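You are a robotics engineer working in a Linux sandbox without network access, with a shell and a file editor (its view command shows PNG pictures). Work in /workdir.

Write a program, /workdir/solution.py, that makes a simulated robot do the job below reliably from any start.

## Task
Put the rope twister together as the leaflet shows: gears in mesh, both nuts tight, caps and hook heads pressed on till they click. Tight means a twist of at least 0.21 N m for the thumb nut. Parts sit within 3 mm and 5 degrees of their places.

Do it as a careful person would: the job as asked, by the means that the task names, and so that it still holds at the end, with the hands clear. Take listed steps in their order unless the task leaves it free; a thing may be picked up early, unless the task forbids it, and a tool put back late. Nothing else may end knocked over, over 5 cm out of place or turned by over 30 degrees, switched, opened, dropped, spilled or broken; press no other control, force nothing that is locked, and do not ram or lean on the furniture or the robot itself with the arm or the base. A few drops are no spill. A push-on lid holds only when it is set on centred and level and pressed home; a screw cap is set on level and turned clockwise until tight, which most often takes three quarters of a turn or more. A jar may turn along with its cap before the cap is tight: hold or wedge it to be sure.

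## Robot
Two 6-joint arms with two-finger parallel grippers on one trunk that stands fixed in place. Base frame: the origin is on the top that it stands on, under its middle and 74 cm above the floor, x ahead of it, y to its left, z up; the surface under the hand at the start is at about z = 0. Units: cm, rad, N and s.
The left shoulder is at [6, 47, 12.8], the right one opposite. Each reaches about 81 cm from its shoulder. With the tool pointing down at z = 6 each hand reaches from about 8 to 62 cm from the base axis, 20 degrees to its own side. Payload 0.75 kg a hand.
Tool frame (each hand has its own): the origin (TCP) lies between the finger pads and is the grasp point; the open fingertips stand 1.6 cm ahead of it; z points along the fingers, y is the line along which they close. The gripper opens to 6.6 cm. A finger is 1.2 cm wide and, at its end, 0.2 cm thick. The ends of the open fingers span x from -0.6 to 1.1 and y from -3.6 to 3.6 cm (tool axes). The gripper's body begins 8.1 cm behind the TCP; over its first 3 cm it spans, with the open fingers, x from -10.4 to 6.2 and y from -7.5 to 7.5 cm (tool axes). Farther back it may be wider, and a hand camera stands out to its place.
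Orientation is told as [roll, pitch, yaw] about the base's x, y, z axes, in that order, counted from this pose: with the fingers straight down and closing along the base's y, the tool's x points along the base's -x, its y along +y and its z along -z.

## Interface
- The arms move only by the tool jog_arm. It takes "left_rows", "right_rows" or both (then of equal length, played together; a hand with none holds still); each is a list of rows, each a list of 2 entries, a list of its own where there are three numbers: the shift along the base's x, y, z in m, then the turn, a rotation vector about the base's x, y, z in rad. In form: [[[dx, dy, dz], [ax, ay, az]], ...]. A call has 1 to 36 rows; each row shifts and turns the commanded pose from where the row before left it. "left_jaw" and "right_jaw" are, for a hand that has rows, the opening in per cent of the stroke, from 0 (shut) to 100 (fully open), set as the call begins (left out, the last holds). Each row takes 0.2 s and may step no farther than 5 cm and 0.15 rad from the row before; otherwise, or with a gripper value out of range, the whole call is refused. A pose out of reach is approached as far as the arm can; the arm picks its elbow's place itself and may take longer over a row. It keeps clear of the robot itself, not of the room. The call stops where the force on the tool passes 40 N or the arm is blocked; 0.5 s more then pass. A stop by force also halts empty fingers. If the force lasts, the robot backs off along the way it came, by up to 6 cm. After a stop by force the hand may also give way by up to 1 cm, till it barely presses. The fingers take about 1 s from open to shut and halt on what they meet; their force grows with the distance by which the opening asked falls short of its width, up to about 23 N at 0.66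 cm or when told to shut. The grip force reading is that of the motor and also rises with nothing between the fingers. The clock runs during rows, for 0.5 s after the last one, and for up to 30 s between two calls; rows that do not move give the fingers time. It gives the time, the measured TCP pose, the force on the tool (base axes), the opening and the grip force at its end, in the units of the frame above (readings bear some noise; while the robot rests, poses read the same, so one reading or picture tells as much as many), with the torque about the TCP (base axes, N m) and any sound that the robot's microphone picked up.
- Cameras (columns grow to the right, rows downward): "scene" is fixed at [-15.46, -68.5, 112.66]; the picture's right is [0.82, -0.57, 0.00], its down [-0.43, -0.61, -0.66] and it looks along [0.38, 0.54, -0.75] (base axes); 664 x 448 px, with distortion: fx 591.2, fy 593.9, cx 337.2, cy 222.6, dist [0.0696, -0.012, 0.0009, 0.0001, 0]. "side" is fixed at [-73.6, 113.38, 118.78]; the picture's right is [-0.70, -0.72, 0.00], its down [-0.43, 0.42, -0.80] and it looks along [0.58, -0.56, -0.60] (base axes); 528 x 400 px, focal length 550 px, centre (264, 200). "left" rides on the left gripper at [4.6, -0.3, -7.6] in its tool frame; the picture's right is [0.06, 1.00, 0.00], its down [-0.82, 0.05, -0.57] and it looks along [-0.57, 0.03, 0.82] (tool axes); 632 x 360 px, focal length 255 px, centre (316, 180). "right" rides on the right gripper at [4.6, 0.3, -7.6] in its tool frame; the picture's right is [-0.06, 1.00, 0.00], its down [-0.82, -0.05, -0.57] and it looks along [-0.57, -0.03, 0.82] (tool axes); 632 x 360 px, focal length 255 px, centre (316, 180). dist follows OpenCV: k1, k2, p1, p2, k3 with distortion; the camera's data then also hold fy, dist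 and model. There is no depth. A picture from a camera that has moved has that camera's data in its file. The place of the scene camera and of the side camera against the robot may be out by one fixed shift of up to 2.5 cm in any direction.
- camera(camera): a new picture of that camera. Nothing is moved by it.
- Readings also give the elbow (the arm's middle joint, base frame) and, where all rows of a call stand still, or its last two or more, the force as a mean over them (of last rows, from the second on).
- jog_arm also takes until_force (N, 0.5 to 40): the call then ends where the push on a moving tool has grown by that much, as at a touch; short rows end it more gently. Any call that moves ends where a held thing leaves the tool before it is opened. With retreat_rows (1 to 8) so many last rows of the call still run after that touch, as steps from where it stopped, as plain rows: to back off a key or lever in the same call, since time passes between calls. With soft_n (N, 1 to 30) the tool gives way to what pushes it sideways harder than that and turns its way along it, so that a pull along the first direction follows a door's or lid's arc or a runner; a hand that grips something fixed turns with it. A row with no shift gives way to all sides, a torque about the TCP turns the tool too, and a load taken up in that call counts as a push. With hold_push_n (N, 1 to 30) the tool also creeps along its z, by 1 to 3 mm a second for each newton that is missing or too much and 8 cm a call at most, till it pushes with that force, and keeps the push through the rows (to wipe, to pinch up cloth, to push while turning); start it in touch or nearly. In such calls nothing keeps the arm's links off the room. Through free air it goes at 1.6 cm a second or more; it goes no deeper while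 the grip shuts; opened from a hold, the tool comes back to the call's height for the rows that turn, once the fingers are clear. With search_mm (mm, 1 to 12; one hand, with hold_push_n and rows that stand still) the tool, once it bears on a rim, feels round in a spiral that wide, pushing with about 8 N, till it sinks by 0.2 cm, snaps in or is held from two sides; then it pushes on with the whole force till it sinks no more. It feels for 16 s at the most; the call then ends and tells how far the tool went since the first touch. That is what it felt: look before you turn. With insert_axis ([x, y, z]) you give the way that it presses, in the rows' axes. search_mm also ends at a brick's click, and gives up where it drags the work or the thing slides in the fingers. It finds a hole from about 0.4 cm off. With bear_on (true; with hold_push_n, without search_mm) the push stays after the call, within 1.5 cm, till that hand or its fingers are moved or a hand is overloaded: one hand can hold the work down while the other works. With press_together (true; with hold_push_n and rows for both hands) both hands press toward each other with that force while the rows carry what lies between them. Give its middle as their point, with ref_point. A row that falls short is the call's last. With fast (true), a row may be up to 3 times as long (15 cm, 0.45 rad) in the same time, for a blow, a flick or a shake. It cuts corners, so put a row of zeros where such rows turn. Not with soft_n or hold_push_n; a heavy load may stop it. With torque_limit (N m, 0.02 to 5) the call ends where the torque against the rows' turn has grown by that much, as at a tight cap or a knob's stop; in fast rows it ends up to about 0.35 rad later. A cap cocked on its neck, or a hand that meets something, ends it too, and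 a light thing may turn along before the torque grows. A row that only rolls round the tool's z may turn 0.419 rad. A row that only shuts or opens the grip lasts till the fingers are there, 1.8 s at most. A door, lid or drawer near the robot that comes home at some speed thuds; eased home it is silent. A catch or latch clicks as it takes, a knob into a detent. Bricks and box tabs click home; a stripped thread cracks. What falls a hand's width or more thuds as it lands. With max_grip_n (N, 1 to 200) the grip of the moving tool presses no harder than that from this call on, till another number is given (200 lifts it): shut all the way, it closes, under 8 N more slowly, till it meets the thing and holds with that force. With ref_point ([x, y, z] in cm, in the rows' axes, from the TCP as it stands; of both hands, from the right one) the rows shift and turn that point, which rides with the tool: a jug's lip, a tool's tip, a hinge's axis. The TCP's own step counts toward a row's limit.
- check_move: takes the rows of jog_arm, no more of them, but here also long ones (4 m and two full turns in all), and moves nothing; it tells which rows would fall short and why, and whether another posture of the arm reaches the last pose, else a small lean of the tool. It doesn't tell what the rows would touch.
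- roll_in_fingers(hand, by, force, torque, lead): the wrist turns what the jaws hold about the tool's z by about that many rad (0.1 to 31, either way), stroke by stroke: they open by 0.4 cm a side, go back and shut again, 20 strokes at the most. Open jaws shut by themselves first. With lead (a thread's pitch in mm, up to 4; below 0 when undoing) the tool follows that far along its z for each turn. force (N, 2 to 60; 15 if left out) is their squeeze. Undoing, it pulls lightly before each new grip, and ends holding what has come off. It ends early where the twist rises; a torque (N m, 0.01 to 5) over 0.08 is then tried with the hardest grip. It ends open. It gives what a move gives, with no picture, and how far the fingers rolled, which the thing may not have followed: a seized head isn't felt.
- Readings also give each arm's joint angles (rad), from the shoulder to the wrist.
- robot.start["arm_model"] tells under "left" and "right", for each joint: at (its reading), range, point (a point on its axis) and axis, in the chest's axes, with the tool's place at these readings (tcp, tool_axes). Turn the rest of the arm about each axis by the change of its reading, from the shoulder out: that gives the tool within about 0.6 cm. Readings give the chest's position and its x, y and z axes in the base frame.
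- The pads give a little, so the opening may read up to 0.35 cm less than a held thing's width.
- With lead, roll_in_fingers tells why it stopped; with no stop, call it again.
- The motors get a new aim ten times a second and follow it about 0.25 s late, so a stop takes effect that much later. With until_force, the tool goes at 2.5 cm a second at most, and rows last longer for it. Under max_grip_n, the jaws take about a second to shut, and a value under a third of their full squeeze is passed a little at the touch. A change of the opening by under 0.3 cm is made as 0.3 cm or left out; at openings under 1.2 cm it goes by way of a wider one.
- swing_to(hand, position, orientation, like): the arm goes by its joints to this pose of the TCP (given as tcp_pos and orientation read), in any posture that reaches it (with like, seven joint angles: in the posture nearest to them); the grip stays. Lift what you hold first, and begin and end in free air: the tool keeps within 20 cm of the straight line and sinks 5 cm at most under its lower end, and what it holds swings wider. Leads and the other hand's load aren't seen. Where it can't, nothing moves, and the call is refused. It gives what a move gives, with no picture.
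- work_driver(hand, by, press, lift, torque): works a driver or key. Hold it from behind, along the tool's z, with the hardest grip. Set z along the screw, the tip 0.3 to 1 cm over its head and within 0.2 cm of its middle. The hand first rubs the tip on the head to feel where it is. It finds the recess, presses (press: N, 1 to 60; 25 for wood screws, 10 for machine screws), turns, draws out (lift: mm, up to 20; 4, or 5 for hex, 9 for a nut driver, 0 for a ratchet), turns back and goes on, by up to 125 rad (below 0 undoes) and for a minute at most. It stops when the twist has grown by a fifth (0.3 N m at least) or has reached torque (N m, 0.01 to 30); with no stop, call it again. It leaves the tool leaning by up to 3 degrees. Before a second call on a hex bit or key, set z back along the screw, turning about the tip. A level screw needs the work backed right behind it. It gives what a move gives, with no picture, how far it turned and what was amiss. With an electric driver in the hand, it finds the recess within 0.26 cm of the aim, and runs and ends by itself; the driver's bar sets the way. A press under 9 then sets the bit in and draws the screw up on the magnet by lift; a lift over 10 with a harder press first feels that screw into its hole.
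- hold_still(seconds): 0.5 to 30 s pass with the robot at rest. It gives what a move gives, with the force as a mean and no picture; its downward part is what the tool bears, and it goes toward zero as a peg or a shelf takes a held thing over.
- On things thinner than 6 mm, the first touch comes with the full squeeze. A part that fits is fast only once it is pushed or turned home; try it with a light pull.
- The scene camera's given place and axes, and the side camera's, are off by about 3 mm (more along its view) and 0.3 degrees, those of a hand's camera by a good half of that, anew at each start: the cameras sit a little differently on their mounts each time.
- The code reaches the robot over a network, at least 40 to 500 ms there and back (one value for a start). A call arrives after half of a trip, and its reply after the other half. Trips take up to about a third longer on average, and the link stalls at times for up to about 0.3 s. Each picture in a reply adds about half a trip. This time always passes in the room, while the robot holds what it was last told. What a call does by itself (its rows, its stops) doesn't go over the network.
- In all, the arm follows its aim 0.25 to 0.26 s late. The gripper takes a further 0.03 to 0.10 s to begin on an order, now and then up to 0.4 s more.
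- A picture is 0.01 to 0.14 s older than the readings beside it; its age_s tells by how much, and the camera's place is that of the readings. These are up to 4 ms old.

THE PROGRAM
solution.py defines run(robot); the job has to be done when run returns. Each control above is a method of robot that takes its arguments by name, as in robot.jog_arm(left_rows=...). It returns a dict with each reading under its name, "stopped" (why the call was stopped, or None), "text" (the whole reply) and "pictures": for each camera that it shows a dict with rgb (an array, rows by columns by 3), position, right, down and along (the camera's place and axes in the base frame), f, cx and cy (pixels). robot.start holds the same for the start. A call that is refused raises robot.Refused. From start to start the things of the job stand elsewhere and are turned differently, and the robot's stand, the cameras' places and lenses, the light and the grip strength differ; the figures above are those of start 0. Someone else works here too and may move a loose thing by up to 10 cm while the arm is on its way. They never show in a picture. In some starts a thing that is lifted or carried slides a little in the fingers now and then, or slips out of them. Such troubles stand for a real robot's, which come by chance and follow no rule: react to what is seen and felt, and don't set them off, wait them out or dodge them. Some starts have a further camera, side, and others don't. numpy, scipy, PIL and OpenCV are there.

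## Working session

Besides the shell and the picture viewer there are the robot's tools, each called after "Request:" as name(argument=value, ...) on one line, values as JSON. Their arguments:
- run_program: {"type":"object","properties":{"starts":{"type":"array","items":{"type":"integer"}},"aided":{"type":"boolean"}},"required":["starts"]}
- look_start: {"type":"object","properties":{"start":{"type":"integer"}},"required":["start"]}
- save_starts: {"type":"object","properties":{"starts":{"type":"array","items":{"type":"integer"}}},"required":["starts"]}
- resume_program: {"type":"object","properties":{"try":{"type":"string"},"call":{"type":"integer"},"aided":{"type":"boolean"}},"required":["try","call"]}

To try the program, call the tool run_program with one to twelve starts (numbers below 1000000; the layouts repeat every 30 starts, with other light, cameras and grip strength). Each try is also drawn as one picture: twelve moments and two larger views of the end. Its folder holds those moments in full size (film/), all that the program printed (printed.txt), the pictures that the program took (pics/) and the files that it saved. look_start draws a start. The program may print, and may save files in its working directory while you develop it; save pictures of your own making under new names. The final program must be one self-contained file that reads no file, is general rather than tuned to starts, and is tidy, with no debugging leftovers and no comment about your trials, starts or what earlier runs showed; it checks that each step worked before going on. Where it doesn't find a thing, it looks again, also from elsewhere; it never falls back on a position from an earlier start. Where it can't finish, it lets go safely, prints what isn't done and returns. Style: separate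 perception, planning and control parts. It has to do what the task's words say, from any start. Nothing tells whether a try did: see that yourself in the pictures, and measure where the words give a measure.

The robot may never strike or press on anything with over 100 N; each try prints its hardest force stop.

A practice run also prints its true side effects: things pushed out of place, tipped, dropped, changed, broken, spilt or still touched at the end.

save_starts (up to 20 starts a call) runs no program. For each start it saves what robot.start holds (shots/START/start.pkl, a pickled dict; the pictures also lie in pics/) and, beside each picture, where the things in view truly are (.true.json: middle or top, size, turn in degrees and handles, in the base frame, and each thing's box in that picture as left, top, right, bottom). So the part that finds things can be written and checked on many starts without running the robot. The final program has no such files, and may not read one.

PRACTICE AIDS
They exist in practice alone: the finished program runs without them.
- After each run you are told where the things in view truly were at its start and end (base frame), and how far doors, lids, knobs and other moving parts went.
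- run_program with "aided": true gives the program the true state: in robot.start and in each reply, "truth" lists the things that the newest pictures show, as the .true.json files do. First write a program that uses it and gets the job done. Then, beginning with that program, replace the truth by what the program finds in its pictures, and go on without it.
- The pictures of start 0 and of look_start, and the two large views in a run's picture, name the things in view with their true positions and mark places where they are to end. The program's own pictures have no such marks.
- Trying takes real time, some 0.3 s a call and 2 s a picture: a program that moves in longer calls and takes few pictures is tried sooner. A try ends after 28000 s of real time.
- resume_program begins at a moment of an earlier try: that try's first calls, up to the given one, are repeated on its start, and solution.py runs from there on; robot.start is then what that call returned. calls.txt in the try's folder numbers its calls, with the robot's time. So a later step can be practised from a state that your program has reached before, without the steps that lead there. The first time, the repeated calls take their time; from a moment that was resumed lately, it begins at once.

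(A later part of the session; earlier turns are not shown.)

```bash
cd /workdir && cat src/h_plan.py
```

```text
# ======================================================================================
# Planning
# ======================================================================================

GRIP_CENTRE = np.array([0.3, 0.0, 1.63])
# Each section of a finger has its z, its thickness, and the x of its back and its front, with a margin near its root.
FINGER_SECTIONS = np.array([[-4.3, 4.2, -2.9, 2.9], [-3.1, 2.45, -2.0, 1.85], [-1.8, 1.85, -1.5, 1.55],
                            [0.0, 0.95, -0.7, 1.15], [1.63, 0.2, -0.2, 1.0]])
HEADINGS = np.arange(24) * np.pi / 12
LEANS = (0.0, 0.2, -0.2, 0.35, -0.35, 0.5, -0.5, 0.62, -0.62, 0.75)
OPENING_MARGIN, NARROW_MARGIN, RELEASE_MARGIN = 1.6, 0.8, 0.7
CRUISING_HEIGHTS, DROOP, ELBOW_ROOM = (7.5, 10.5, 14.0), 0.25, 3.0
OPEN_AIR = {"left": (26, 24), "right": (26, -14)}

# A view is the camera's distance and the hand's lean, spin and sideways lean; on the table, a spot comes first.
BASE_VIEWS = {
    "left": [(25, 0.45, 2.2), (22, 0.1, 1.5, 0.2), (21, 0, 0.7, -0.25), (19, 0, 0.6), (25, -0.2, 0),
             (21, 0.3, -0.3, 0.3), (19, 0, -0.6), (22, 0, -1.3), (24, 0.4, -2, -0.2)],
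    "right": [(32, 0.3, 0), (26, 0.5, 0.4, 0.2), (28, 0.8, 1.6), (22, 0.7, 0), (26, 0.6, -0.9, -0.2), (27, 0.9, -2.2)]}
CLOSE_VIEWS = [(23, 0.0, 0.0), (23, 0.25, 2.3), (23, 0.1, -1.4, -0.2), (23, 0.5, 0.7, 0.3), (23, 0.6, -2.3)]
VIEWS_ROUND_BASE = [((0, 2), 31, 0, 0), ((0, -8), 32, 0.4, -2.4)]
TABLE_VIEWS = {
    "left": [((16, 10), 34, 0.4, -2.5), ((10, 29), 32, 0, -2.5), ((24, 44), 34, 0.1, -2.5), ((42, 40), 34, 0.35, -2.5),
             ((38, 42), 32, -0.2, 0), ((20, 22), 32, -0.2, 0), ((46, 16), 34, 0.3, 0)],
    "right": [((14, -8), 34, 0.4, -2.5), ((30, -12), 34, 0.4, -2.5), ((42, -6), 34, 0.7, -2.5),
              ((50, -17), 34, 0.6, -2.5), ((56, -14), 34, 0.3, 0), ((60, -3), 36, 0.5, 0), ((34, -12), 32, 0, 0)]}


@dataclass(frozen=True, eq=False)
class Seat:
    """A part's place on the base, with the heights of its foot over the base's top: when it is
    home, when it meets its pin, and when it has slid on as far as it goes without force."""
    kind: Kind
    place: np.ndarray
    home: float
    entry: float
    rest: float


CENTRE = np.zeros(2)
SEATS = (Seat(CENTRE_GEAR, CENTRE, 0.0, AXLE_HEIGHT, 0.0),
         *(Seat(SMALL_GEAR, pin, 0.0, PIN_HEIGHT, 0.0) for pin in SHORT_PINS),
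         Seat(CRANK_GEAR, CRANK_AXLE, 0.0, AXLE_HEIGHT, 0.0),
         *(Seat(SPACER, stud, 0.0, STUD_HEIGHT, 0.0) for stud in STUDS),
         Seat(HORSESHOE, CENTRE, 1.3, SMALL_GEAR.top, 1.3),
         *(Seat(NUT, stud, 2.3, STUD_HEIGHT, 3.0) for stud in STUDS),
         *(Seat(CAP, axle, 3.5, AXLE_HEIGHT, 3.9) for axle in (CENTRE, CRANK_AXLE)),
         *(Seat(HOOK, pin, 2.75, SMALL_GEAR.top, 3.3) for pin in SHORT_PINS))


def seat_pose(seat, bench, yaw=0.0):
    return upright(*apply(bench.base, [*seat.place, seat.home]), yaw)


def open_seats(bench):
    return [seat for seat in SEATS
            if not (bench.fitted and Thing(seat.kind, seat_pose(seat, bench)).is_among(bench.fitted))]


def hand_pose(position, heading, lean=0.0, spin=0.0, aside=0.0):
    """The fingers point down, lean out along the heading and aside of it, and are spun about their axis."""
    return pose(turn(UP * heading) @ turn([aside, -lean, 0]) @ turn(UP * spin) @ FINGERS_DOWN, position)


PARKS = {"left": hand_pose([28, 40, 22], -0.2), "right": hand_pose([30, -36, 22], 0.4)}
FINGER_VIEWS = {"left": hand_pose([24, 24, 22], -0.9), "right": hand_pose([24, -12, 22], 1.0)}
BASE_SEARCH = [(33, 15, 0), (34, 26, 0), (34, 4, 0), (22, 20, 0), (22, 6, 0)]


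def viewpoint(arm, target, distance, lean, spin, aside=0.0):
    """The tool's pose from which the camera has the target in the free upper part of its picture."""
    mount = arm.calibration.mount()
    rotation = hand_pose(np.zeros(3), bearing(arm.chain.shoulder, target), lean, spin, aside)[:3, :3]
    return pose(rotation, target - rotation @ apply(mount, distance * unit(np.array([0, -0.2, 1]))))


def hold_at(point, spin, lean=0.0, centre=GRIP_CENTRE):
    """The tool's pose, in a part's frame, that has its fingertips at a point of the part."""
    rotation = hand_pose(np.zeros(3), spin, lean)[:3, :3]
    return pose(rotation, point + UP * 0.5 * abs(np.sin(lean)) - rotation @ centre)


def hold_of(kind, spin, lean=0.0):
    """A nut is held on the axis of the wrist, so that the wrist can turn it."""
    return hold_at(kind.grip, spin, lean, GRIP_CENTRE * (kind is not NUT, 1, 1))


def spins_of(kind):
    """The headings of the hand, in a part's frame, at which the fingers can close on it."""
    if kind is CRANK_GEAR:
        return np.array([0, -0.25, 0.25, np.pi, np.pi - 0.25, np.pi + 0.25])
    if kind is NUT:
        return np.pi / 2 + np.arange(10) * np.pi / 5
    return np.array([-np.pi / 2, np.pi / 2]) if kind is HORSESHOE else HEADINGS


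@lru_cache(maxsize=None)
def hand_points(opening):
    """Points on the outside of the fingers and the gripper's body, in the tool's frame."""
    sections = [[np.interp(z, FINGER_SECTIONS[:, 0], column) for column in FINGER_SECTIONS.T]
                for z in np.linspace(*FINGER_SECTIONS[[0, -1], 0], 10)]
    finger = np.array([[x, y, z] for z, thickness, back, front in sections
                       for x in np.linspace(back, front, int(front - back) + 2)
                       for y in np.linspace(0.15 * thickness, thickness, int(thickness) + 2)])
    body = [[x, y, z] for z in (-8.1, -13) for x, reach in ((-10.4, 2.5), (-7, 2.5), (-3, 7.5), (0, 7.5), (3, 7.5))
            for y in (-reach, 0, reach)]
    return np.vstack([*on_fingers(finger, opening), body, [[6.2, y, -7.0] for y in (-1.5, 1.5)]])


class Room:
    """How far points are, sideways, from all that stands on the table and is about as high as they are.

    Where it is too tight otherwise, parts that have fallen may be taken to give way by a few cells."""

    HEADROOM = 0.2

    def __init__(self, bench, apart=None, give=0):
        heights = bench.ground.copy()
        things = [(thing.kind.bulk, thing.pose, give * (thing in bench.loose and not thing.stands))
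                  for thing in bench.loose + bench.fitted if thing is not apart]
        for shape, placed, trim in [(BASE, bench.base, 0)] + things:
            for solid in shape.solids:
                corners = apply(placed, np.vstack([np.c_[solid.outline, np.full(len(solid.outline), z)]
                                                   for z in (solid.high, solid.low)]))
                cells = np.rint((corners[:, :2] - TableMap.CORNER) / TableMap.CELL * 16).astype(np.int32)[:, ::-1]
                outline = cells[:len(solid.outline)] if tilt_of(placed) < 0.2 else cv2.convexHull(cells.copy())
                mask = cv2.fillPoly(np.zeros(heights.shape, np.uint8), [np.ascontiguousarray(outline)], 1, shift=4)
                mask = cv2.erode(mask, np.ones((3, 3), np.uint8), iterations=trim)
                heights = np.maximum(heights, mask * round(corners[:, 2].max(), 1))
        self.levels = np.unique(heights)
        taken = [(heights > level).astype(np.uint8) for level in self.levels]
        self.fields = np.array([np.clip(TableMap.CELL * signed_distance(mask), -9, 9) for mask in taken])

    def at(self, points):
        level = np.searchsorted(self.levels, points[..., 2] - self.HEADROOM, side="right") - 1
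        return self.fields[(np.maximum(level, 0), *TableMap.cells(points[..., :2]))]

    def around(self, tool, opening):
        """The least room that the hand has at a pose; its body and its fingers also have to stay off the table."""
        points = apply(tool, hand_points(round(opening, 1)))
        return min(self.at(points).min(), points[-32:, 2].min() - 1.5, 10 * points[:, 2].min() + 1)


def body_gap(arm, tool):
    """How far the hand's carriage and bracket stay from the ball round the arm's foot that the robot keeps clear."""
    points = [[x, y, -4.3] for x in (-2.5, 2.5) for y in np.linspace(-6.3, 6.3, 7)] + [[-14.0, 0.0, -9.5]]
    return np.linalg.norm(apply(tool, points) - (*arm.calibration.footing(), 4.7), axis=1).min() - 12.1


def strain(arm, tool, room, opening, roll=0.0):
    """How awkward a pose is for an arm that wants its wrist near a roll; infinite if it is impossible."""
    joints = arm.calibration.rough_solve(tool)
    stretch = arm.calibration.stretch(raised(tool, 6))
    space = -1 if joints is None or stretch > 0.985 else room.around(tool, opening)
    if stretch < 0.55:
        space = min(space, 2 * body_gap(arm, tool))
    if space < 0.1:
        return np.inf
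    return (2.5 * max(1.3 - space, 0) ** 2 + 20 * max(stretch - 0.93, 0) + 10 * max(0.25 - abs(joints[4]), 0)
            + 0.06 * abs(joints[5] - roll))


def resting(kind, hold, released=False, leeway=0.0):
    """The pose in which a held part can be set down: as upright as the hand's lean allows, or else on its side.

    Released, it settles onto its foot or its side. The leeway is added to the tilt from which it finds its foot."""
    tilt = max(tilt_of(-hold) - (0.63 if hold[2, 0] > 0.3 else 0.76), 0)
    settled = np.pi / 2 * (tilt > kind.steadiness + leeway)
    tilt = settled if released else max(tilt, settled)
    return kind.shape.grounded(turn(tilt * unit(np.cross(UP, hold[:3, 2]))))


@lru_cache(maxsize=None)
def pinches(kind):
    """Holds, with their widths and costs, for a part in any posture: across its waist, or end to end."""
    waist = np.r_[kind.grip[:2], (kind.grip[2] + kind.end) / 2 - 0.15]
    holds = [(upright(0, 0, 0, along) @ hand_pose(waist, spin, lean), depth, kind.width, abs(along) + 0.5 * abs(lean))
             for along, spin, lean, depth in product((0, 0.4, -0.4, 0.8, -0.8) if kind is HORSESHOE else (0,),
                                                     HEADINGS if kind is CRANK_GEAR else spins_of(kind),
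                                                     np.arange(-21, 22) * np.pi / 24, (0.3, 0.7))]
    if kind in (SPACER, NUT, CAP):
        holds += [(hand_pose(UP * kind.end / 2, spin, aside=aside), depth, kind.end, 1.0)
                  for spin, aside, depth in product(HEADINGS, (-np.pi / 2, np.pi / 2), (0.3, -0.35))]
    found = []
    for middle, depth, width, cost in holds:
        hold = middle @ upright(*(UP * depth - GRIP_CENTRE))
        rest = resting(kind, hold)
        if tilt_of(rest) < 2 and apply(rest @ hold, hand_points(width))[:, 2].min() > 0.1:
            found.append((hold, width, cost + 2 * tilt_of(rest) + 0.7 - depth))
    return found


@dataclass(eq=False)
class Grasp:
    """A way to pick a part up. With a spot, the part is only brought there, to be picked up again."""
    thing: Thing
    arm: "Arm"
    hold: np.ndarray
    width: float
    opening: float
    cost: float
    spot: np.ndarray = None

    @property
    def tool(self):
        return self.thing.pose @ self.hold

    @property
    def depth(self):
        """How far the fingers come down from a little above the part."""
        return self.thing.top + 1.0 - apply(self.tool, hand_points(self.opening))[:, 2].min()

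    @property
    def grazes(self):
        """Whether the hand would meet the part on its way down."""
        points = apply(self.tool, hand_points(self.opening)) + np.arange(0, self.depth, 0.4)[:, None, None] * UP
        return self.thing.kind.bulk.contains(apply(inverse(self.thing.pose), points.reshape(-1, 3)), 0.1)


def holds_for(thing, leans):
    """The holds that suit a part as it lies, with their widths and costs."""
    kind = thing.kind
    if thing.stands:
        return [(hold_of(kind, spin, lean), kind.width,
                 abs(lean) + 0.3 * (lean < 0) + 2.0 * (kind is CRANK_GEAR and np.cos(spin) < 0))
                for lean in leans for spin in spins_of(kind)]
    return [(hold, width, cost + 0.5 * tilt) for hold, width, cost in pinches(kind)
            if (tilt := tilt_of(-thing.pose @ hold)) < 0.85]


def grasps(thing, arm, room, leans):
    """The ways in which an arm can pick a part up, best first; the fingers open less only where they have to."""
    found = []
    for hold, width, cost in holds_for(thing, leans):
        for margin, risk in ((OPENING_MARGIN, 0.0), (NARROW_MARGIN, 2.5)):
            grasp = Grasp(thing, arm, hold, width, width + margin, cost + risk)
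            grasp.cost += strain(arm, grasp.tool, room, grasp.opening)
            if np.isfinite(grasp.cost) and (thing.stands or not grasp.grazes):
                found.append(grasp)
                break
    return sorted(found, key=lambda grasp: grasp.cost)


def plan_spot(kind, arm, hold, start, fitter, bench, room):
    """The cost and the pose of a free place where an arm can set a part down for the fitting arm."""
    hand, settled = resting(kind, hold) @ hold, resting(kind, hold, released=True)
    xy = TableMap.XY[::4, ::4].reshape(-1, 2)
    space = room.at(np.c_[xy, np.zeros(len(xy))]) - kind.shape.radius - tilt_of(settled)
    away = np.linalg.norm(xy - fitter.chain.shoulder[:2], axis=1)
    own = np.linalg.norm(xy - arm.chain.shoulder[:2], axis=1) - arm.chain.hand_length * np.sin(tilt_of(-hand))
    costs = (0.3 * np.maximum(3.5 - space, 0) ** 2 + 0.015 * np.linalg.norm(xy - start, axis=1)
             + 0.015 * np.linalg.norm(xy - bench.base[:2, 3], axis=1) + 0.1 * np.maximum(np.maximum(away, own) - 50, 0))
    costs[(space < 1.4) | (away > 54.5) | (own > 55) | (away < 22) | ~bench.bare[TableMap.cells(xy)]] = np.inf
    for i in np.argsort(costs)[:min(np.isfinite(costs).sum(), 40)]:
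        places = [upright(*xy[i], 0, yaw) for yaw in bearing(arm.chain.shoulder, xy[i]) - heading_of(hand) + HEADINGS]
        strains = [strain(arm, place @ hand, room, kind.width + OPENING_MARGIN) for place in places]
        for j in np.argsort(strains)[:4]:
            onward = grasps(Thing(kind, places[j] @ settled), fitter, room, (0.0,)) if strains[j] < 1.5 else []
            if onward and onward[0].cost < 1.5 + tilt_of(settled):
                return costs[i] + strains[j] + onward[0].cost, places[j]
    return np.inf, None


def plan_grasp(seat, thing, fitter, helper, bench, shunned, give):
    """The best way to get a part to its seat, or None. Shunned are the hand's poses that did not work."""
    room, best = Room(bench, thing, give), None

    def fresh(options):
        return [option for option in options if not any(
            norm(difference(option.tool, tool) * (1, 1, 1, 4, 4, 2)) < 1 for tool in shunned)]
    if thing.stands and thing.kind is seat.kind:
        best = next((option for option in fresh(grasps(thing, fitter, room, (0.0,)))
                     if plan_seating(seat, option.hold, fitter, bench, room) is not None), None)
    if best and best.cost < 1.2:
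        return best
    tried = set()
    for option in sorted(fresh(grasps(thing, helper, room, LEANS) + grasps(thing, fitter, room, LEANS)),
                         key=lambda grasp: grasp.cost):
        manner = option.arm, *np.round(option.hold[2, :3], 2)
        if manner not in tried and (best is None or option.cost + 1 < best.cost):
            cost, spot = plan_spot(thing.kind, option.arm, option.hold, thing.xy, fitter, bench, room)
            if spot is not None and (best is None or option.cost + cost + 1 < best.cost):
                best = replace(option, cost=option.cost + cost + 1, spot=spot)
        tried.add(manner)
    return best


def plan_next(seat, fitter, helper, bench, shunned):
    """The next grasp on the way to filling a seat, or None.

    Parts that have fallen come first, the highest first. If the wanted part is hemmed in, a neighbour has to go."""
    def options(things, give=0):
        return filter(None, (plan_grasp(seat, thing, fitter, helper, bench, shunned, give) for thing in things))

    fallen = sorted((thing for thing in bench.loose if not thing.stands), key=lambda thing: -thing.middle[2])
    wanted = [thing for thing in bench.loose if thing.kind is seat.kind]
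    gaps = {other: min(thing.gap(other) for thing in wanted) for other in bench.loose if wanted and other not in wanted}
    neighbours = [other for other in sorted(gaps, key=gaps.get) if gaps[other] < ELBOW_ROOM]
    return (next(options(fallen), None)
            or min(options(thing for thing in wanted if thing.stands), key=lambda grasp: grasp.cost, default=None)
            or next((grasp for give in range(4) for grasp in options(wanted * bool(give) + neighbours, give)), None))


def plan_escape(thing, arm, room):
    """The shift that gets a part out from under the rim of an arm's foot before it is lifted."""
    outline = apply(thing.pose, [(*xy, 0) for solid in thing.kind.shape.solids for xy in solid.outline])
    away = outline[:, :2] - arm.calibration.footing()
    nearest = away[np.argmin(np.linalg.norm(away, axis=1))]
    if norm(nearest) > FOOT_RIM:
        return np.zeros(3)
    shifts = [np.r_[polar((FOOT_RIM + 0.5 - norm(nearest)) / np.cos(aside), bearing((0, 0), nearest) + aside), 0]
              for aside in (0, 0.4, -0.4, 0.8, -0.8)]
    return max(shifts, key=lambda shift: min(room.at(outline + shift).min(), 0.5))


def seat_yaws(seat, bench):
    """The yaws at which a part may go onto its seat: in mesh, and with the crank out of the way."""
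    kind, along = seat.kind, yaw_of(bench.base)
    if kind is HORSESHOE:
        return [along + np.pi]
    if not kind.teeth or kind is CENTRE_GEAR:
        return HEADINGS
    centre_gear = bench.fitted_one(CENTRE_GEAR)
    towards = bearing(centre_gear.xy, apply(bench.base, [*seat.place, 0]))
    rolled = CENTRE_GEAR.teeth / kind.teeth * (yaw_of(centre_gear.pose) - towards)
    yaws = towards + np.pi - rolled + (np.arange(kind.teeth) + 0.5) * 2 * np.pi / kind.teeth
    return yaws[np.abs(wrap(yaws - along)) < 0.45] if kind is CRANK_GEAR else yaws


def plan_seating(seat, hold, arm, bench, room):
    """The pose on its seat for a part that is held in this way, or None."""
    targets = [seat_pose(seat, bench, yaw) for yaw in seat_yaws(seat, bench)]
    roll = 2.5 if seat.kind is NUT else 0.0
    opening = seat.kind.width + RELEASE_MARGIN
    strains = [strain(arm, raised(target, 0.3) @ hold, room, opening, roll) for target in targets]
    return targets[np.argmin(strains)] if np.isfinite(min(strains)) else None


def plan_hover(seat, height, arm, bench, room, opening, headings=HEADINGS, roll=0.0):
    """The easiest upright pose of the hand with its fingertips at a height over a part's foot when it is home."""
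    tools = [seat_pose(seat, bench) @ hold_at(UP * height, heading) for heading in headings]
    return min(tools, key=lambda tool: strain(arm, tool, room, opening, roll))


def pulled_in(arm, tool):
    """A pose, moved towards the arm's shoulder as far as is needed to reach it."""
    step = upright(*polar(0.5, bearing(tool[:3, 3], arm.chain.shoulder)))
    for _ in range(60):
        if arm.calibration.stretch(tool) < 0.985:
            break
        tool = step @ tool
    return tool


def straightened(arm, tool):
    """A pose, with the fingers turned towards straight down as far as the wrist's limits ask."""
    for _ in range(8):
        if arm.calibration.solve(tool) is not None:
            break
        tool = pose(turn(0.1 * np.cross(UP, tool[:3, 2])) @ tool[:3, :3], tool[:3, 3])
    return tool


def plan_route(arm, goal, room):
    """The poses that lead to a goal over all that stands on the table, with what the hand holds."""
    points, shoulder = hand_points(round(arm.opening, 1)), arm.chain.shoulder
    if arm.load:
        radius = arm.load.kind.shape.radius
        rim = np.c_[polar(radius, HEADINGS), np.full(len(HEADINGS), -DROOP * radius)]
        points = np.vstack([points, apply(arm.load.pose, np.vstack([rim, UP * arm.load.kind.top]))])

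    def lifted(tool, height):
        return straightened(arm, pulled_in(arm, raised(tool, max(height - apply(tool, points)[:, 2].min(), 0))))

    def swung(tool):
        swing = bearing(shoulder, OPEN_AIR[arm.hand]) - bearing(shoulder, tool[:3, 3])
        return pose(turn(UP * swing) @ tool[:3, :3], (*OPEN_AIR[arm.hand], tool[2, 3]))

    def clearance(route):
        corners = [arm.calibration.solve(tool) for tool in route]
        if any(joints is None for joints in corners):
            return -np.inf
        tools = [arm.calibration.tool(a + share * (b - a))
                 for a, b in zip(corners, corners[1:]) for share in np.linspace(0.05, 0.95, 14)]
        return min(room.at(apply(tool, points) - UP).min() for tool in tools)

    tried = []
    for detour in (False, True):
        for height in CRUISING_HEIGHTS:
            first, last = lifted(arm.tool, height), lifted(goal, height)
            route = [first] + [swung(first), swung(last)] * detour + [last]
            tried.append((clearance(route), route + [goal]))
            if tried[-1][0] > 1.5:
                return tried[-1][1]
    return max(tried, key=lambda trial: trial[0])[1]


def view_poses(arm, views, room, leeway=np.inf):
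    """The poses for those of the views that an arm can take from within some leeway of their places."""
    wanted = [viewpoint(arm, *view) for view in views]
    poses = [near for tool in wanted if norm(((near := pulled_in(arm, tool)) - tool)[:3, 3]) < leeway]
    return [tool for tool in poses if arm.calibration.solve(tool) is not None and room.around(tool, 6.6) > 1.5]


def plan_close_look(point, arms, bench):
    """The arm that can see a point closely from most sides, and its poses; there are none if one side is all."""
    room, views = Room(bench), [(point, *view) for view in CLOSE_VIEWS]
    arm, poses = max(((arm, view_poses(arm, views, room, 12.0)) for arm in arms), key=lambda plan: len(plan[1]))
    return arm, poses * (len(poses) > 1)


def survey_poses(arm, bench, room, round_number):
    """The poses from which an arm's camera sees its share of the table; they differ from round to round."""
    shift = polar(3.5 * (round_number > 0), 2.4 * round_number)
    views = TABLE_VIEWS[arm.hand]
    if arm.hand == "left":
        views = [(bench.base[:2, 3] + offset, *view) for offset, *view in VIEWS_ROUND_BASE] + views
    return view_poses(arm, [(np.r_[xy + shift, 0], *view) for xy, *view in views], room)
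```

```bash
cd /workdir && cat src/m_arm.py src/e_bench.py; cat tools/tracing.py | head -120
```

```text
# ======================================================================================
# Control: one arm
# ======================================================================================

class Trouble(Exception):
    """A step did not work out."""


class Unavailable(Trouble):
    """A part is not to be seen, or the fingers cannot get at it."""


class Arm:
    """Moves one arm to true poses and takes its pictures.

    Friction leaves each joint short of its command by up to its slack. Fine moves therefore end
    with a run-in that turns every joint the same way each time, so that what remains repeats."""

    SLACK, SLACK_PER_LOAD = np.array([0.004, 0.012, 0.009, 0.010, -0.007, 0.006]), 0.001
    LEAST_TURN = np.array([0.005, 0.035, 0.015, 0.014, 0.015, 0.012])
    RUN_IN = np.array([0.0, 0.2, 0.5, 0.9, 1.3, 1.7, 2.1])
    LIFTING = np.array([False, True, True, False, True, False])
    STROKE, TOUCH = 6.6, 7.5

    def __init__(self, robot, hand):
        self.robot, self.hand = robot, hand
        self.chain = Chain(robot.start, hand)
        self.calibration = Calibration(self.chain, hand)
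        self.load, self.clicked = None, False
        self.note(robot.start)
        self.command = self.joints

    def note(self, reply):
        self.reply = reply
        self.joints = self.chain.read(reply, self.hand)
        self.opening = reply[self.hand + "_opening"]
        self.clicked |= bool(re.search("heard:.*(snap|click)", reply["text"]))
        return reply

    @property
    def tool(self):
        return self.calibration.tool(self.joints)

    def solve(self, goal):
        joints = self.calibration.solve(goal)
        if joints is None:
            raise Trouble(f"the {self.hand} arm cannot reach {np.round(goal[:3, 3])}")
        return joints

    def look(self):
        picture = Picture(self.robot.camera(camera=self.hand)["pictures"][self.hand], self.opening, self.joints)
        self.calibration.locate(picture)
        return picture

    def play(self, path, opening=None, **options):
        """Commands the path's joints, one row each. Returns why the arm was stopped, or None."""
        if opening is not None:
            options[self.hand + "_jaw"] = float(np.clip(100 * opening / self.STROKE, 0, 100))
        for first in range(0, len(path), 36):
            tools = [self.chain.tool(joints) for joints in [self.command, *path[first:first + 36]]]
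            steps = [difference(after, before) for before, after in zip(tools, tools[1:])]
            options[self.hand + "_rows"] = [[(step[:3] / 100).tolist(), step[3:].tolist()] for step in steps]
            try:
                stopped = self.note(self.robot.jog_arm(**options))["stopped"]
            except self.robot.Refused as refusal:
                raise Trouble(f"a move of the {self.hand} arm was refused") from refusal
            short = stopped or "out of reach" in self.reply["text"]
            self.command = self.joints if short else path[first:first + 36][-1]
            if stopped:
                return stopped
        return None

    def paced(self, waypoints, pace):
        """Rows through the waypoints, no longer than the pace, that start and end gently."""
        corners = np.array([self.command, *waypoints])
        share = np.linspace(0, 1, 9)[1:, None]
        fine = np.vstack([corners[:1]] + [a + share * (b - a) for a, b in zip(corners, corners[1:])])
        tools = [self.chain.tool(joints) for joints in fine]
        steps = np.array([difference(after, before) for before, after in zip(tools, tools[1:])])
        lengths = np.maximum(np.linalg.norm(steps[:, :3], axis=1), 32 * np.linalg.norm(steps[:, 3:], axis=1))
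        run = np.r_[0, np.cumsum(lengths + 1e-9)]
        count = int(run[-1] / pace) + 2
        rate = np.r_[0.5, np.ones(count - 1), 0.5]
        at = np.cumsum(rate) / rate.sum() * run[-1]
        return list(np.stack([np.interp(at, run, column) for column in fine.T], axis=1))

    def travel(self, goals, pace=4.0, opening=None):
        """Goes through the poses, to within a centimetre or so."""
        waypoints = [self.solve(goal) for goal in goals]
        if self.play(self.paced(waypoints, pace), opening):
            raise Trouble(f"the {self.hand} arm was stopped on its way")
        self.command = self.near_joints(3.0)

    def near_joints(self, share):
        """The command, but no farther from the joints than a share of their slack."""
        reach = share * np.abs(self.slack(self.joints))
        return np.clip(self.command, self.joints - reach, self.joints + reach)

    def slack(self, joints):
        """How far each joint's command leads it in a run-in: as when the tool sinks, and so that swerves cancel."""
        motion, slack = self.chain.motion(joints), self.SLACK.copy()
        slack[1] += self.SLACK_PER_LOAD * self.chain.loads(joints)[0][1]
        slack[3] *= -1 if motion[:3, 0] @ motion[:3, 3] > 0 else 1
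        return slack

    def line(self, start, offsets, joints):
        """The joints for the tool's pose moved by each offset in turn; they stay where it is out of reach."""
        path = [joints]
        for offset in offsets:
            found = self.chain.solve(upright(*offset) @ start, path[-1], self.calibration.tool)
            path.append(path[-1] if found is None else found)
        return np.array(path[1:])

    def run_in(self, goal):
        joints = self.solve(goal)
        slack, path = self.slack(joints), self.line(goal, self.RUN_IN[:, None] * UP, joints)
        swerve = np.sign(slack) * np.clip(self.LEAST_TURN - np.sign(slack) * (path[0] - path[-1]), 0, 0.05)
        path -= swerve * np.clip(2 * self.RUN_IN / self.RUN_IN[-1] - 0.6, 0, 1)[:, None]
        if self.play(self.paced([path[-1] - slack], 2.0) + list(path[::-1] + slack)):
            raise Trouble(f"the {self.hand} arm was stopped near its goal")
        self.command = self.joints + slack

    def miss(self, goal):
        error = difference(goal, self.tool)
        return max(norm(error[:2]), abs(error[2]) / 2, 6 * norm(error[3:]))

    def settle(self, goal, tolerance):
        for _ in range(4):
            self.run_in(goal)
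            if self.miss(goal) < tolerance:
                return

    def sink(self, depth, pace=0.35, **options):
        """Goes on straight down after a run-in. Returns why the arm was stopped, or None."""
        slack = self.slack(self.joints)
        steps = np.linspace(0, depth, int(depth / pace) + 2)[1:]
        joints = self.command - slack
        return self.play(self.line(self.calibration.tool(joints), -steps[:, None] * UP, joints) + slack, **options)

    def descend(self, goal):
        """Sinks to a goal's height, with one more step if friction kept the hand short of it."""
        stopped = self.sink(self.tool[2, 3] - goal[2, 3], 0.6)
        short = self.tool[2, 3] - goal[2, 3]
        return self.sink(short) if not (stopped or self.touches) and 0.15 < short < 1.0 else stopped

    def rise(self, height, pace=1.2):
        """Goes straight up from where the tool is, first taking up the slack of the joints that reverse."""
        slack = -self.slack(self.joints) * self.LIFTING
        steps = np.linspace(0, height, int(height / pace) + 2)
        if self.play(self.line(self.tool, steps[:, None] * UP, self.joints) + slack):
            raise Trouble(f"the {self.hand} arm was stopped as it rose")

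    def glide(self, shift):
        """Goes slowly sideways from where the tool is."""
        path = self.line(self.tool, np.linspace(0, 1, int(norm(shift) / 0.3) + 2)[:, None] * shift, self.joints)
        if self.play(path + np.sign(path[-1] - path[0]) * np.abs(self.slack(self.joints))):
            raise Trouble(f"the {self.hand} arm was stopped as it moved aside")

    def grip(self, opening):
        self.play([self.command], opening)

    def relax(self):
        """Stops pushing on whatever the hand bears against."""
        self.play(self.paced([self.near_joints(1.0)], 4.0))

    def roll(self, angle, pace, **options):
        """Turns the last joint alone to an angle. Returns why the arm was stopped, or None."""
        angles = np.linspace(self.command[5], angle, int(abs(angle - self.command[5]) / pace) + 2)[1:]
        return self.play([np.r_[self.command[:5], a] for a in angles], **options)

    @property
    def twist(self):
        """The torque with which the hand turns something clockwise."""
        return -np.dot(self.reply[self.hand + "_moment"], self.tool[:3, 2])

    @property
    def push(self):
        return -np.dot(self.reply[self.hand + "_force"], self.tool[:3, 2])

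    @property
    def touches(self):
        """Whether more than friction holds the sinking hand up."""
        return self.reply[self.hand + "_force"][2] > self.TOUCH

    @property
    def held(self):
        """The pose of the part in the fingers."""
        return self.tool @ self.load.pose

    def holds(self, width):
        return -0.4 < self.opening - width < 0.2


# ======================================================================================
# Perception: the base and what is known of the table
# ======================================================================================

class Bench:
    """What is known of the table: the base, the loose parts and those that are fitted."""

    def __init__(self):
        self.base = self.leaflet = self.table = self.fixtures = self.backdrop = None
        self.loose, self.fitted = [], []
        self.ground, self.bare = np.zeros(TableMap.SIZE), np.zeros(TableMap.SIZE, bool)

    def fitted_one(self, kind):
        return next(thing for thing in self.fitted if thing.kind is kind)

    def missing(self):
        """How many parts of each kind are neither fitted nor known to lie on the table."""
        known = [thing.kind for thing in self.loose + self.fitted]
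        return Counter({kind: kind.count for kind in KINDS}) - Counter(known)

    def take_stock(self, pictures, feet):
        """Finds the loose parts and the obstacles anew."""
        self.table, self.loose = TableMap(pictures, self.base), []
        if self.leaflet is None:
            self.leaflet = self.table.find_leaflet()
        self.fixtures = fixture_heights(feet, self.leaflet)
        self.loose = find_parts(pictures, self.table, self, self.missing())
        self.map_ground()

    def map_ground(self):
        """Notes the heights of all that is no part: the fixtures and whatever else lies about."""
        parts = np.any([TableMap.within(thing.middle[:2], thing.kind.shape.radius + 1.8) for thing in self.loose] + [
            TableMap.inside(self.base, BASE_OUTLINE[0] - 1.8, BASE_OUTLINE[2] + 1.8)], axis=0)
        odd = self.table.odd * ~parts
        if self.backdrop is None:
            self.backdrop = cv2.dilate(odd, np.ones((5, 5))) > 0.35
        clutter = cv2.morphologyEx((odd > 0.7).astype(np.uint8), cv2.MORPH_OPEN, np.ones((5, 5)))
        self.ground = np.maximum(self.fixtures, 2.5 * clutter)
        self.bare = (self.table.seen > 0.3) & (self.ground == 0)

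    def add_loose(self, thing):
        self.loose.append(thing)
        self.map_ground()

    def accounts_for(self, xy):
        return any(thing.covers(xy, 1.5) for thing in self.loose)

    def overlaps(self, thing):
        """Whether a part would share its place with a loose one."""
        return any(other.kind.bulk.contains(apply(inverse(other.pose), [thing.middle]), 0.3)
                   or norm(other.middle - thing.middle) < 1.2 for other in self.loose)

    def strange_spots(self):
        """Where the table shows something that is no known part; what was not there at first counts more."""
        return (xy for xy in self.table.spots(0, 1, 0.2 * ~self.backdrop)
                if self.is_free(xy, 1.0) and not self.accounts_for(xy))

    def hosts(self):
        """The loose parts on or against which another may hide; those with the most around them come first."""
        odd = self.table.odd * ~self.table.on_base
        return sorted(self.loose, key=lambda thing: -odd[TableMap.within(thing.xy, thing.kind.shape.radius + 3)].sum())

    def is_free(self, xy, margin=0.0):
        """Whether a spot lies on this job's stretch of the table, away from the fixtures, farther from tall ones."""
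        near, far = (self.fixtures[TableMap.cells(xy + polar(radius, np.arange(8) * np.pi / 4))].max()
                     for radius in (margin, 3.5 * margin))
        return xy[0] > -2 and abs(xy[1] - self.base[1, 3]) <= WORK_SPAN and near == 0 and far < 12

    def blockers(self, picture, apart=None, base=True):
        to_camera = inverse(picture.pose)
        found = [(thing.kind.shape, to_camera @ thing.pose) for thing in self.fitted if thing is not apart]
        return found + [(BASE, to_camera @ self.base)] * base

    def find_base(self, calibration, picture):
        """Searches a picture from straight above for the base."""
        middle = picture.on_level([picture.lens[1:3] - (0, 50)], BASE_TOP)[0]
        trials = [inverse(picture.pose) @ upright(*middle, yaw) @ upright(-2, 0)
                  for yaw in np.radians(np.arange(0, 360, 5))]
        fits = []
        for _, rough in sweep(picture, BASE, trials, 120, 4)[:6]:
            trials = [rough @ upright(0, 0, z, yaw) for z in (-1.5, 0, 1.5) for yaw in (-0.04, 0, 0.04)]
            fits.append(fit_base(picture, sweep(picture, BASE, trials, 8, 2)[0][1], 1.5, ()))
        fit, to_camera = max(fits, key=lambda found: found[0].support)
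        if fit.support < 0.6:
            return False
        seen = picture.pose @ to_camera
        self.base = upright(*seen[:2, 3], BASE_TOP, yaw_of(seen))
        calibration.add_sighting(picture, fit.matches[0], self.base, to_camera)
        return True

    def sight_base(self, calibration, picture, held=()):
        """Corrects a picture's pose, and the calibration, by the base if the picture shows it."""
        to_camera = inverse(picture.pose) @ self.base
        blockers = self.blockers(picture, base=False) + list(held)
        if calibration.count < 4:
            trials = [to_camera @ upright(0, 0, z, yaw) for z in (-1, 0, 1) for yaw in np.linspace(-0.12, 0.12, 9)]
            found, doubt = sweep(picture, BASE, trials, 40 + 30 * (calibration.count == 0), 2, blockers), 1.0
        else:
            found, doubt = sweep(picture, BASE, [to_camera], 6, 1, blockers), 0.15
        if not found:
            return False
        fit, to_camera = fit_base(picture, found[0][1], doubt, blockers)
        if fit.support < 0.55 or fit.amount < 40:
            return False
        calibration.add_sighting(picture, fit.matches[0], self.base, to_camera)
        calibration.locate(picture)
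        return True


def fixture_heights(feet, leaflet):
    """A height map of the robot's trunk and feet, this job's leaflet and the next one's, and the wall behind them."""
    layers = [height * TableMap.within(np.mean(feet, axis=0) - TRUNK_SETBACK, radius) for radius, height in TRUNK]
    layers += [height * TableMap.within(foot, radius) for foot in feet for radius, height in ARM_FOOT]
    if leaflet is not None:
        depth, aside = np.moveaxis((TableMap.XY - leaflet[:2, 3]) @ leaflet[:2, :2], -1, 0)
        slope = np.clip(2 * np.ceil(LEAFLET_SLOPE * depth / 2), 0, LEAFLET_HEIGHT)
        layers += [slope * ((np.abs(aside) < LEAFLET_WIDTH / 2) | (aside < NEXT_LEAFLET)), 99.0 * (depth > WALL_DEPTH)]
    return np.max(layers, axis=0)


def fit_base(picture, to_camera, doubt, blockers):
    reaches = (8, 6, 4, 3, 2, 1.5) if doubt > 0.5 else (3, 2, 1.5, 1.5)
    fit = fit_edges([(picture, BASE, lambda x: nudge(x) @ to_camera, blockers)], np.zeros(6),
                    np.repeat([doubt, doubt / 20], 3), reaches)
    return fit, nudge(fit.x) @ to_camera


def yaw_trials(kind):
    if not kind.period:
        return [0.0]
    return np.arange(0, kind.period, 0.2 / kind.shape.radius)


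def fit_pose(kind, pictures, guess, spread, reaches, blockers=lambda picture: ()):
    """Refines a part's pose; the spread is that of its shift and its turn."""
    views = [(p, kind.shape, lambda x, eye=inverse(p.pose): eye @ nudged(guess, x), blockers(p)) for p in pictures]
    fit = fit_edges(views, np.zeros(6), spread, reaches)
    return fit, nudged(guess, fit.x)


def search_near(kind, picture, guess, reach, yaws, blockers=lambda picture: ()):
    """The best fit of a part that has the guess's height and tilt and is up to reach cm from it, or None."""
    scale = picture.lens[0] / norm(picture.pose[:3, 3] - guess[:3, 3])
    trials = [inverse(picture.pose) @ guess @ upright(0, 0, 0, yaw) for yaw in yaws]
    found = sweep(picture, kind.shape, trials, int(reach * scale) + 1, 1 + (reach * scale > 25), blockers(picture))
    fits = []
    for score, to_camera in found[:3]:
        if score < 0.93 * found[0][0]:
            break
        seen = picture.pose @ to_camera
        foot = picture.on_level(picture.pixels([seen[:3, 3]]), guess[2, 3])[0]
        moved = pose(guess[:3, :3] @ turn(UP * yaw_of(inverse(guess) @ seen)), foot)
        fits.append(fit_pose(kind, [picture], moved, (0.5, 0.5, 0.12, 0.004, 0.004, 0.15), (4, 3, 2, 1.5, 1.5),
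                             blockers))
    return max(fits, key=lambda found: found[0].support, default=None)
from harness import *
import functools
TN={'spacer':'plate spacer'}
def fmt(T): return '[%.2f %.2f %.2f] yaw %.0f tilt %.1f'%(*T[:3,3],np.degrees(yaw_of(T)),np.degrees(tilt_of(T)))
def mm(e): return '(%s|%s)'%(' '.join('%.1f'%(10*v) for v in e[:3]),' '.join('%.0f'%(1e3*v) for v in e[3:]))
def route_note(S,arm,route,room):
    J=[arm.joints]+[arm.calibration.solve(t) for t in route]
    if any(j is None for j in J): return S('  route unreachable')
    P=hand_points(round(arm.opening,1)); c=[min(room.at(apply(arm.calibration.tool(a+k*(b-a)),P)).min() for k in np.linspace(0,1,10)) for a,b in zip(J,J[1:])]
    if min(c)<0.3: S('  route clearance',np.round(c,1))
def instrument(R):
    def truth(kind,T):
        c=[t for t in (R.truth or []) if t['name']==TN.get(kind.name,kind.name)]
        if not c: return ''
        t=min(c,key=lambda t:norm(np.array(t['centre'][:2])-T[:2,3])); return 'TRUE %s yaw %s tilt %s'%(t['centre'],t.get('yaw'),t.get('tilt'))
    def wrap_(owner,name,after=None,before=None):
        f=owner[name] if isinstance(owner,dict) else getattr(owner,name)
        @functools.wraps(f)
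        def g(*a,**k):
            b=before(*a,**k) if before else None
            r=f(*a,**k)
            if after: after(r,b,*a,**k)
            return r
        if isinstance(owner,dict): owner[name]=g
        else: setattr(owner,name,g)
    G=vars(core); S=R.say; R.events=[]; R.sup=R.sup2=R.peek=0
    def ev(tag,**k): R.events.append(dict(tag=tag,n=R.n,truth=R.truth,**k))
    def tinit(s,*a): Exception.__init__(s,*a); S('!! TROUBLE',*a)
    Trouble.__init__=tinit
    wrap_(G,'search_near',after=lambda r,b,*a,**k:setattr(R,'sup',r[0].support if r else 0))
    wrap_(G,'find_again',before=lambda t,*a:t.pose,after=lambda r,b,t,p,*a:(S('  again',r,'%.2f'%R.sup,fmt(t.pose),mm(difference(t.pose,b)),truth(t.kind,t.pose)),ev('again',kind=t.kind.name,pose=t.pose,ok=r)))
    wrap_(G,'pinched',after=lambda r,b,t,tool,p:(S('  pinched',mm(difference(r,t.pose))),ev('pinched',kind=t.kind.name,pose=r,before=t.pose,tool=tool)))
    wrap_(Load,'__init__',after=lambda r,b,s,*a:S('  load %.0f'%s.amount,s.pose[:3,3].round(2),'bias',mm(difference(s.look,s.pose))))
    wrap_(Load,'fit',after=lambda r,b,s,*a:setattr(R,'sup',r[0]))
    wrap_(Load,'follow',before=lambda s,p:s.pose,after=lambda r,b,s,p:(S('  follow',r,'%.2f'%(R.sup/s.amount),mm(difference(s.pose,b)),fmt(p.pose@inverse(s.mount)@s.pose),truth(s.kind,p.pose@inverse(s.mount)@s.pose)),ev('follow',kind=s.kind.name,pose=p.pose@inverse(s.mount)@s.pose,ok=r)))
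    wrap_(Bench,'sight_base',before=lambda s,c,p,*a:p.pose,after=lambda r,b,s,c,p,*a:r and S('  sight',p.hand[0],mm(difference(p.pose,b))))
    wrap_(Bench,'take_stock',after=lambda r,b,s,*a:S('STOCK missing',{k.name:n for k,n in s.missing().items() if n},'leaflet',s.leaflet is not None and s.leaflet[:2,3],' '.join('%s%s'%(t.kind.name[:2],t.xy.round().astype(int)) for t in s.loose)))
    wrap_(Handler,'pick',before=lambda s,g:S('PICK',g.thing.kind.name,g.arm.hand,fmt(g.thing.pose),'lean %.2f wt %.2f op %.1f cost %.1f'%(tilt_of(-g.hold),tilt_of(-g.tool),g.opening-g.thing.kind.width,g.cost),'' if g.spot is None else 'spot '+fmt(g.spot)))
    wrap_(Handler,'set_down',before=lambda s,a,spot:S('SETDOWN',fmt(spot)))
    wrap_(Assembler,'line_up',after=lambda r,b,s,seat,t,f:S('  lined',f,mm(difference(s.fitter.held,raised(r,seat.entry-seat.home+.5)))) or setattr(R,'target',r))
    wrap_(Assembler,'lower',after=lambda r,b,s,seat:S('LOWER',seat.kind.name,r,'h %.2f'%(s.height()-seat.rest),mm(difference(s.fitter.held,R.target))))
    wrap_(Assembler,'press',after=lambda r,b,s:S('PRESS',r,s.fitter.reply['left_force']))
    wrap_(G,'loop_yaw',after=lambda r,b,p,h:S('  wire %.0f'%np.degrees(r),truth(HOOK,h)))
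    def rolled(r,b,s,*a,**k):
        S('  roll J6 %.2f twist %.2f op %.2f'%(s.joints[5],s.twist,s.opening),'lag %.0f'%(1e3*(s.command[5]-s.joints[5])))
        if getattr(R,'peek',0) and (r or abs(a[1])<.1): R.camera(camera='scene'); S('    ',truth(NUT,s.tool))
    wrap_(Arm,'roll',after=rolled)
    wrap_(Assembler,'tighten',after=lambda r,b,s:S('TIGHTEN',r))
    wrap_(G,'fit_pose',after=lambda r,b,*a,**k:setattr(R,'sup2',max(getattr(R,'sup2',0),r[0].support)))
    wrap_(G,'fit_pose',after=lambda r,b,k,pics,g,spread,*a,**kw:len(pics)>1 and spread[3]<.1 and S('  down',k.name,'%.2f'%r[0].support))
    wrap_(G,'find_on_pin',before=lambda *a:setattr(R,'sup2',0))
    wrap_(Arm,'run_in',after=lambda r,b,s,g:S('   miss',mm(difference(s.tool,g)),'%.2f'%s.calibration.stretch(g)))
    wrap_(Arm,'descend',after=lambda r,b,s,g:S('   descended',mm(difference(s.tool,g)),'%.2f'%s.calibration.stretch(g)))
    wrap_(Assembler,'inspect',after=lambda r,b,s,seat:(S('INSPECT',seat.kind.name,'none' if r[0] is None else 'h %.2f tilt %.1f'%(r[0][2,3]-BASE_TOP-seat.home,np.degrees(tilt_of(r[0]))),'%.2f'%R.sup2,truth(seat.kind,seat_pose(seat,s.bench))),ev('inspect',kind=seat.kind.name,pose=r[0],base=s.bench.base,seat=SEATS.index(seat))))
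    wrap_(StraySearch,'find',after=lambda r,b,s,k,*a:S('  find',k.name,'%.1f %.2f'%(r.evidence,r.sureness),fmt(r.thing.pose),truth(k,r.thing.pose)))
    wrap_(Handler,'confirm',before=lambda s,t:S('CONFIRM',t.kind.name,t.xy.round(1)))
    wrap_(G,'plan_route',after=lambda r,b,arm,goal,room:route_note(S,arm,r,room))
    wrap_(Handler,'examine',before=lambda s,xy,host=None:s.bench.missing() and S('EXAMINE',xy.round(1),host and host.kind.name))
    wrap_(Handler,'search',before=lambda s:(checkpoint(s,R,'search'),S('SEARCH')),after=lambda r,b,s:S('SEARCHED missing',[k.name for k in s.bench.missing()],'strays',[(t.kind.name,fmt(t.pose)) for t in s.bench.loose if not t.stands],'outdated',s.outdated))
    ss=Bench.strange_spots; wrap_(Bench,'strange_spots',after=lambda r,b,s:S('  strange',' '.join('%s%s'%(xy.round().astype(int),'*'*int(s.backdrop[TableMap.cells(xy)])) for xy in list(ss(s))[:8])))
    wrap_(G,'shows_on_pin',after=lambda r,b,k,*a:S('  on pin',k.name,r))
    wrap_(Assembler,'fill',after=lambda r,b,s,seat:checkpoint(s,R,'filled %d %s'%(len(s.bench.fitted),seat.kind.name)))
    wrap_(Assembler,'prepare',after=lambda r,b,s:checkpoint(s,R,'prepared'))
def sabotage(R,count):
    start=int(os.getcwd().split('start')[-1]); rng=np.random.default_rng(start); S=R.say
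    plan={SEATS[i]:rng.choice(['over','over','tipped','carry']) for i in rng.choice(len(core.SEATS),count,replace=False)}
    S('SABOTAGE',[(SEATS.index(k),str(v)) for k,v in plan.items()]); aim=Assembler.aim
    def aim2(a,seat,former=None):
        target=aim(a,seat,former); how=former is None and plan.pop(seat,None); arm=a.fitter
        if how=='over':
            goal=upright(*polar(rng.uniform(.2,2.5),rng.uniform(0,7)),seat.entry-seat.home+rng.uniform(1,3.6))@target@inverse(arm.load.pose)
            a.move(arm,raised(goal,1)); arm.run_in(goal); arm.grip(arm.opening+.5)
        elif how:
            arm.rise(rng.uniform(2,4)); d=polar(10,bearing(arm.tool[:2,3],(24,24))+rng.normal(0,.5))
            with suppress(Trouble):
                if how=='tipped': arm.travel([arm.tool@nudge(np.r_[0,0,0,0,rng.choice([-.6,.6]),0])])
            arm.play(arm.paced([arm.solve(pulled_in(arm,upright(*d,3)@arm.tool))],4.0),arm.opening+.5)
        if how:
            arm.rise(3); arm.grip(0); R.camera(camera='scene'); S('DROP',how,seat.kind.name,[(t['centre'],t.get('tilt')) for t in R.truth or [] if t['name']==TN.get(seat.kind.name,seat.kind.name)])
        return target
    Assembler.aim=aim2
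def traced(resume=None,peek=0,upto=None,drops=0,mid=0):
    def go(robot):
        def main(R):
            instrument(R); R.peek=peek
            if upto: core.SEATS=SEATS[:upto]
            if drops: sabotage(R,drops)
            if mid: midroute(R,mid)
            if resume:
                a=undump('/workdir/runs/%s/ck/%d.pkl'%resume,R)
                Assembler.__init__=lambda s,robot:s.__dict__.update(a.__dict__)
                Assembler.prepare=lambda s:None
            try: core.run(R)
            finally: pickle.dump(R.events,open('events.pkl','wb'))
        guarded(main,robot,resume[1] if resume else 0)
    return go
def midroute(R,count,pool=19):
    """Opens the fingers somewhere on the way in `count` of the loaded travels."""
    start=int(os.getcwd().split('start')[-1]); rng=np.random.default_rng(start); S=R.say
    chosen=set(rng.choice(pool,count,replace=False).tolist()); S('SABOTAGE travels',sorted(chosen)); travel=Arm.travel; n=[0]
    def travel2(arm,goals,pace=4.0,opening=None):
        if arm.load: n[0]+=1
        if not arm.load or n[0]-1 not in chosen: return travel(arm,goals,pace,opening)
        path=arm.paced([arm.solve(g) for g in goals],pace); k=max(1,int(rng.uniform(.15,1.0)*(len(path)-2)))
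        arm.play(path[:k]); arm.play(path[k:k+2],arm.opening+.6); kind=arm.load.kind
        arm.rise(1.5); arm.grip(0); R.camera(camera='scene')
        S('DROP',arm.hand,'%d/%d'%(k,len(path)),kind.name,[(t['centre'],t.get('tilt')) for t in R.truth or [] if t['name']==TN.get(kind.name,kind.name)])
        raise Trouble('dropped')
    Arm.travel=travel2
```

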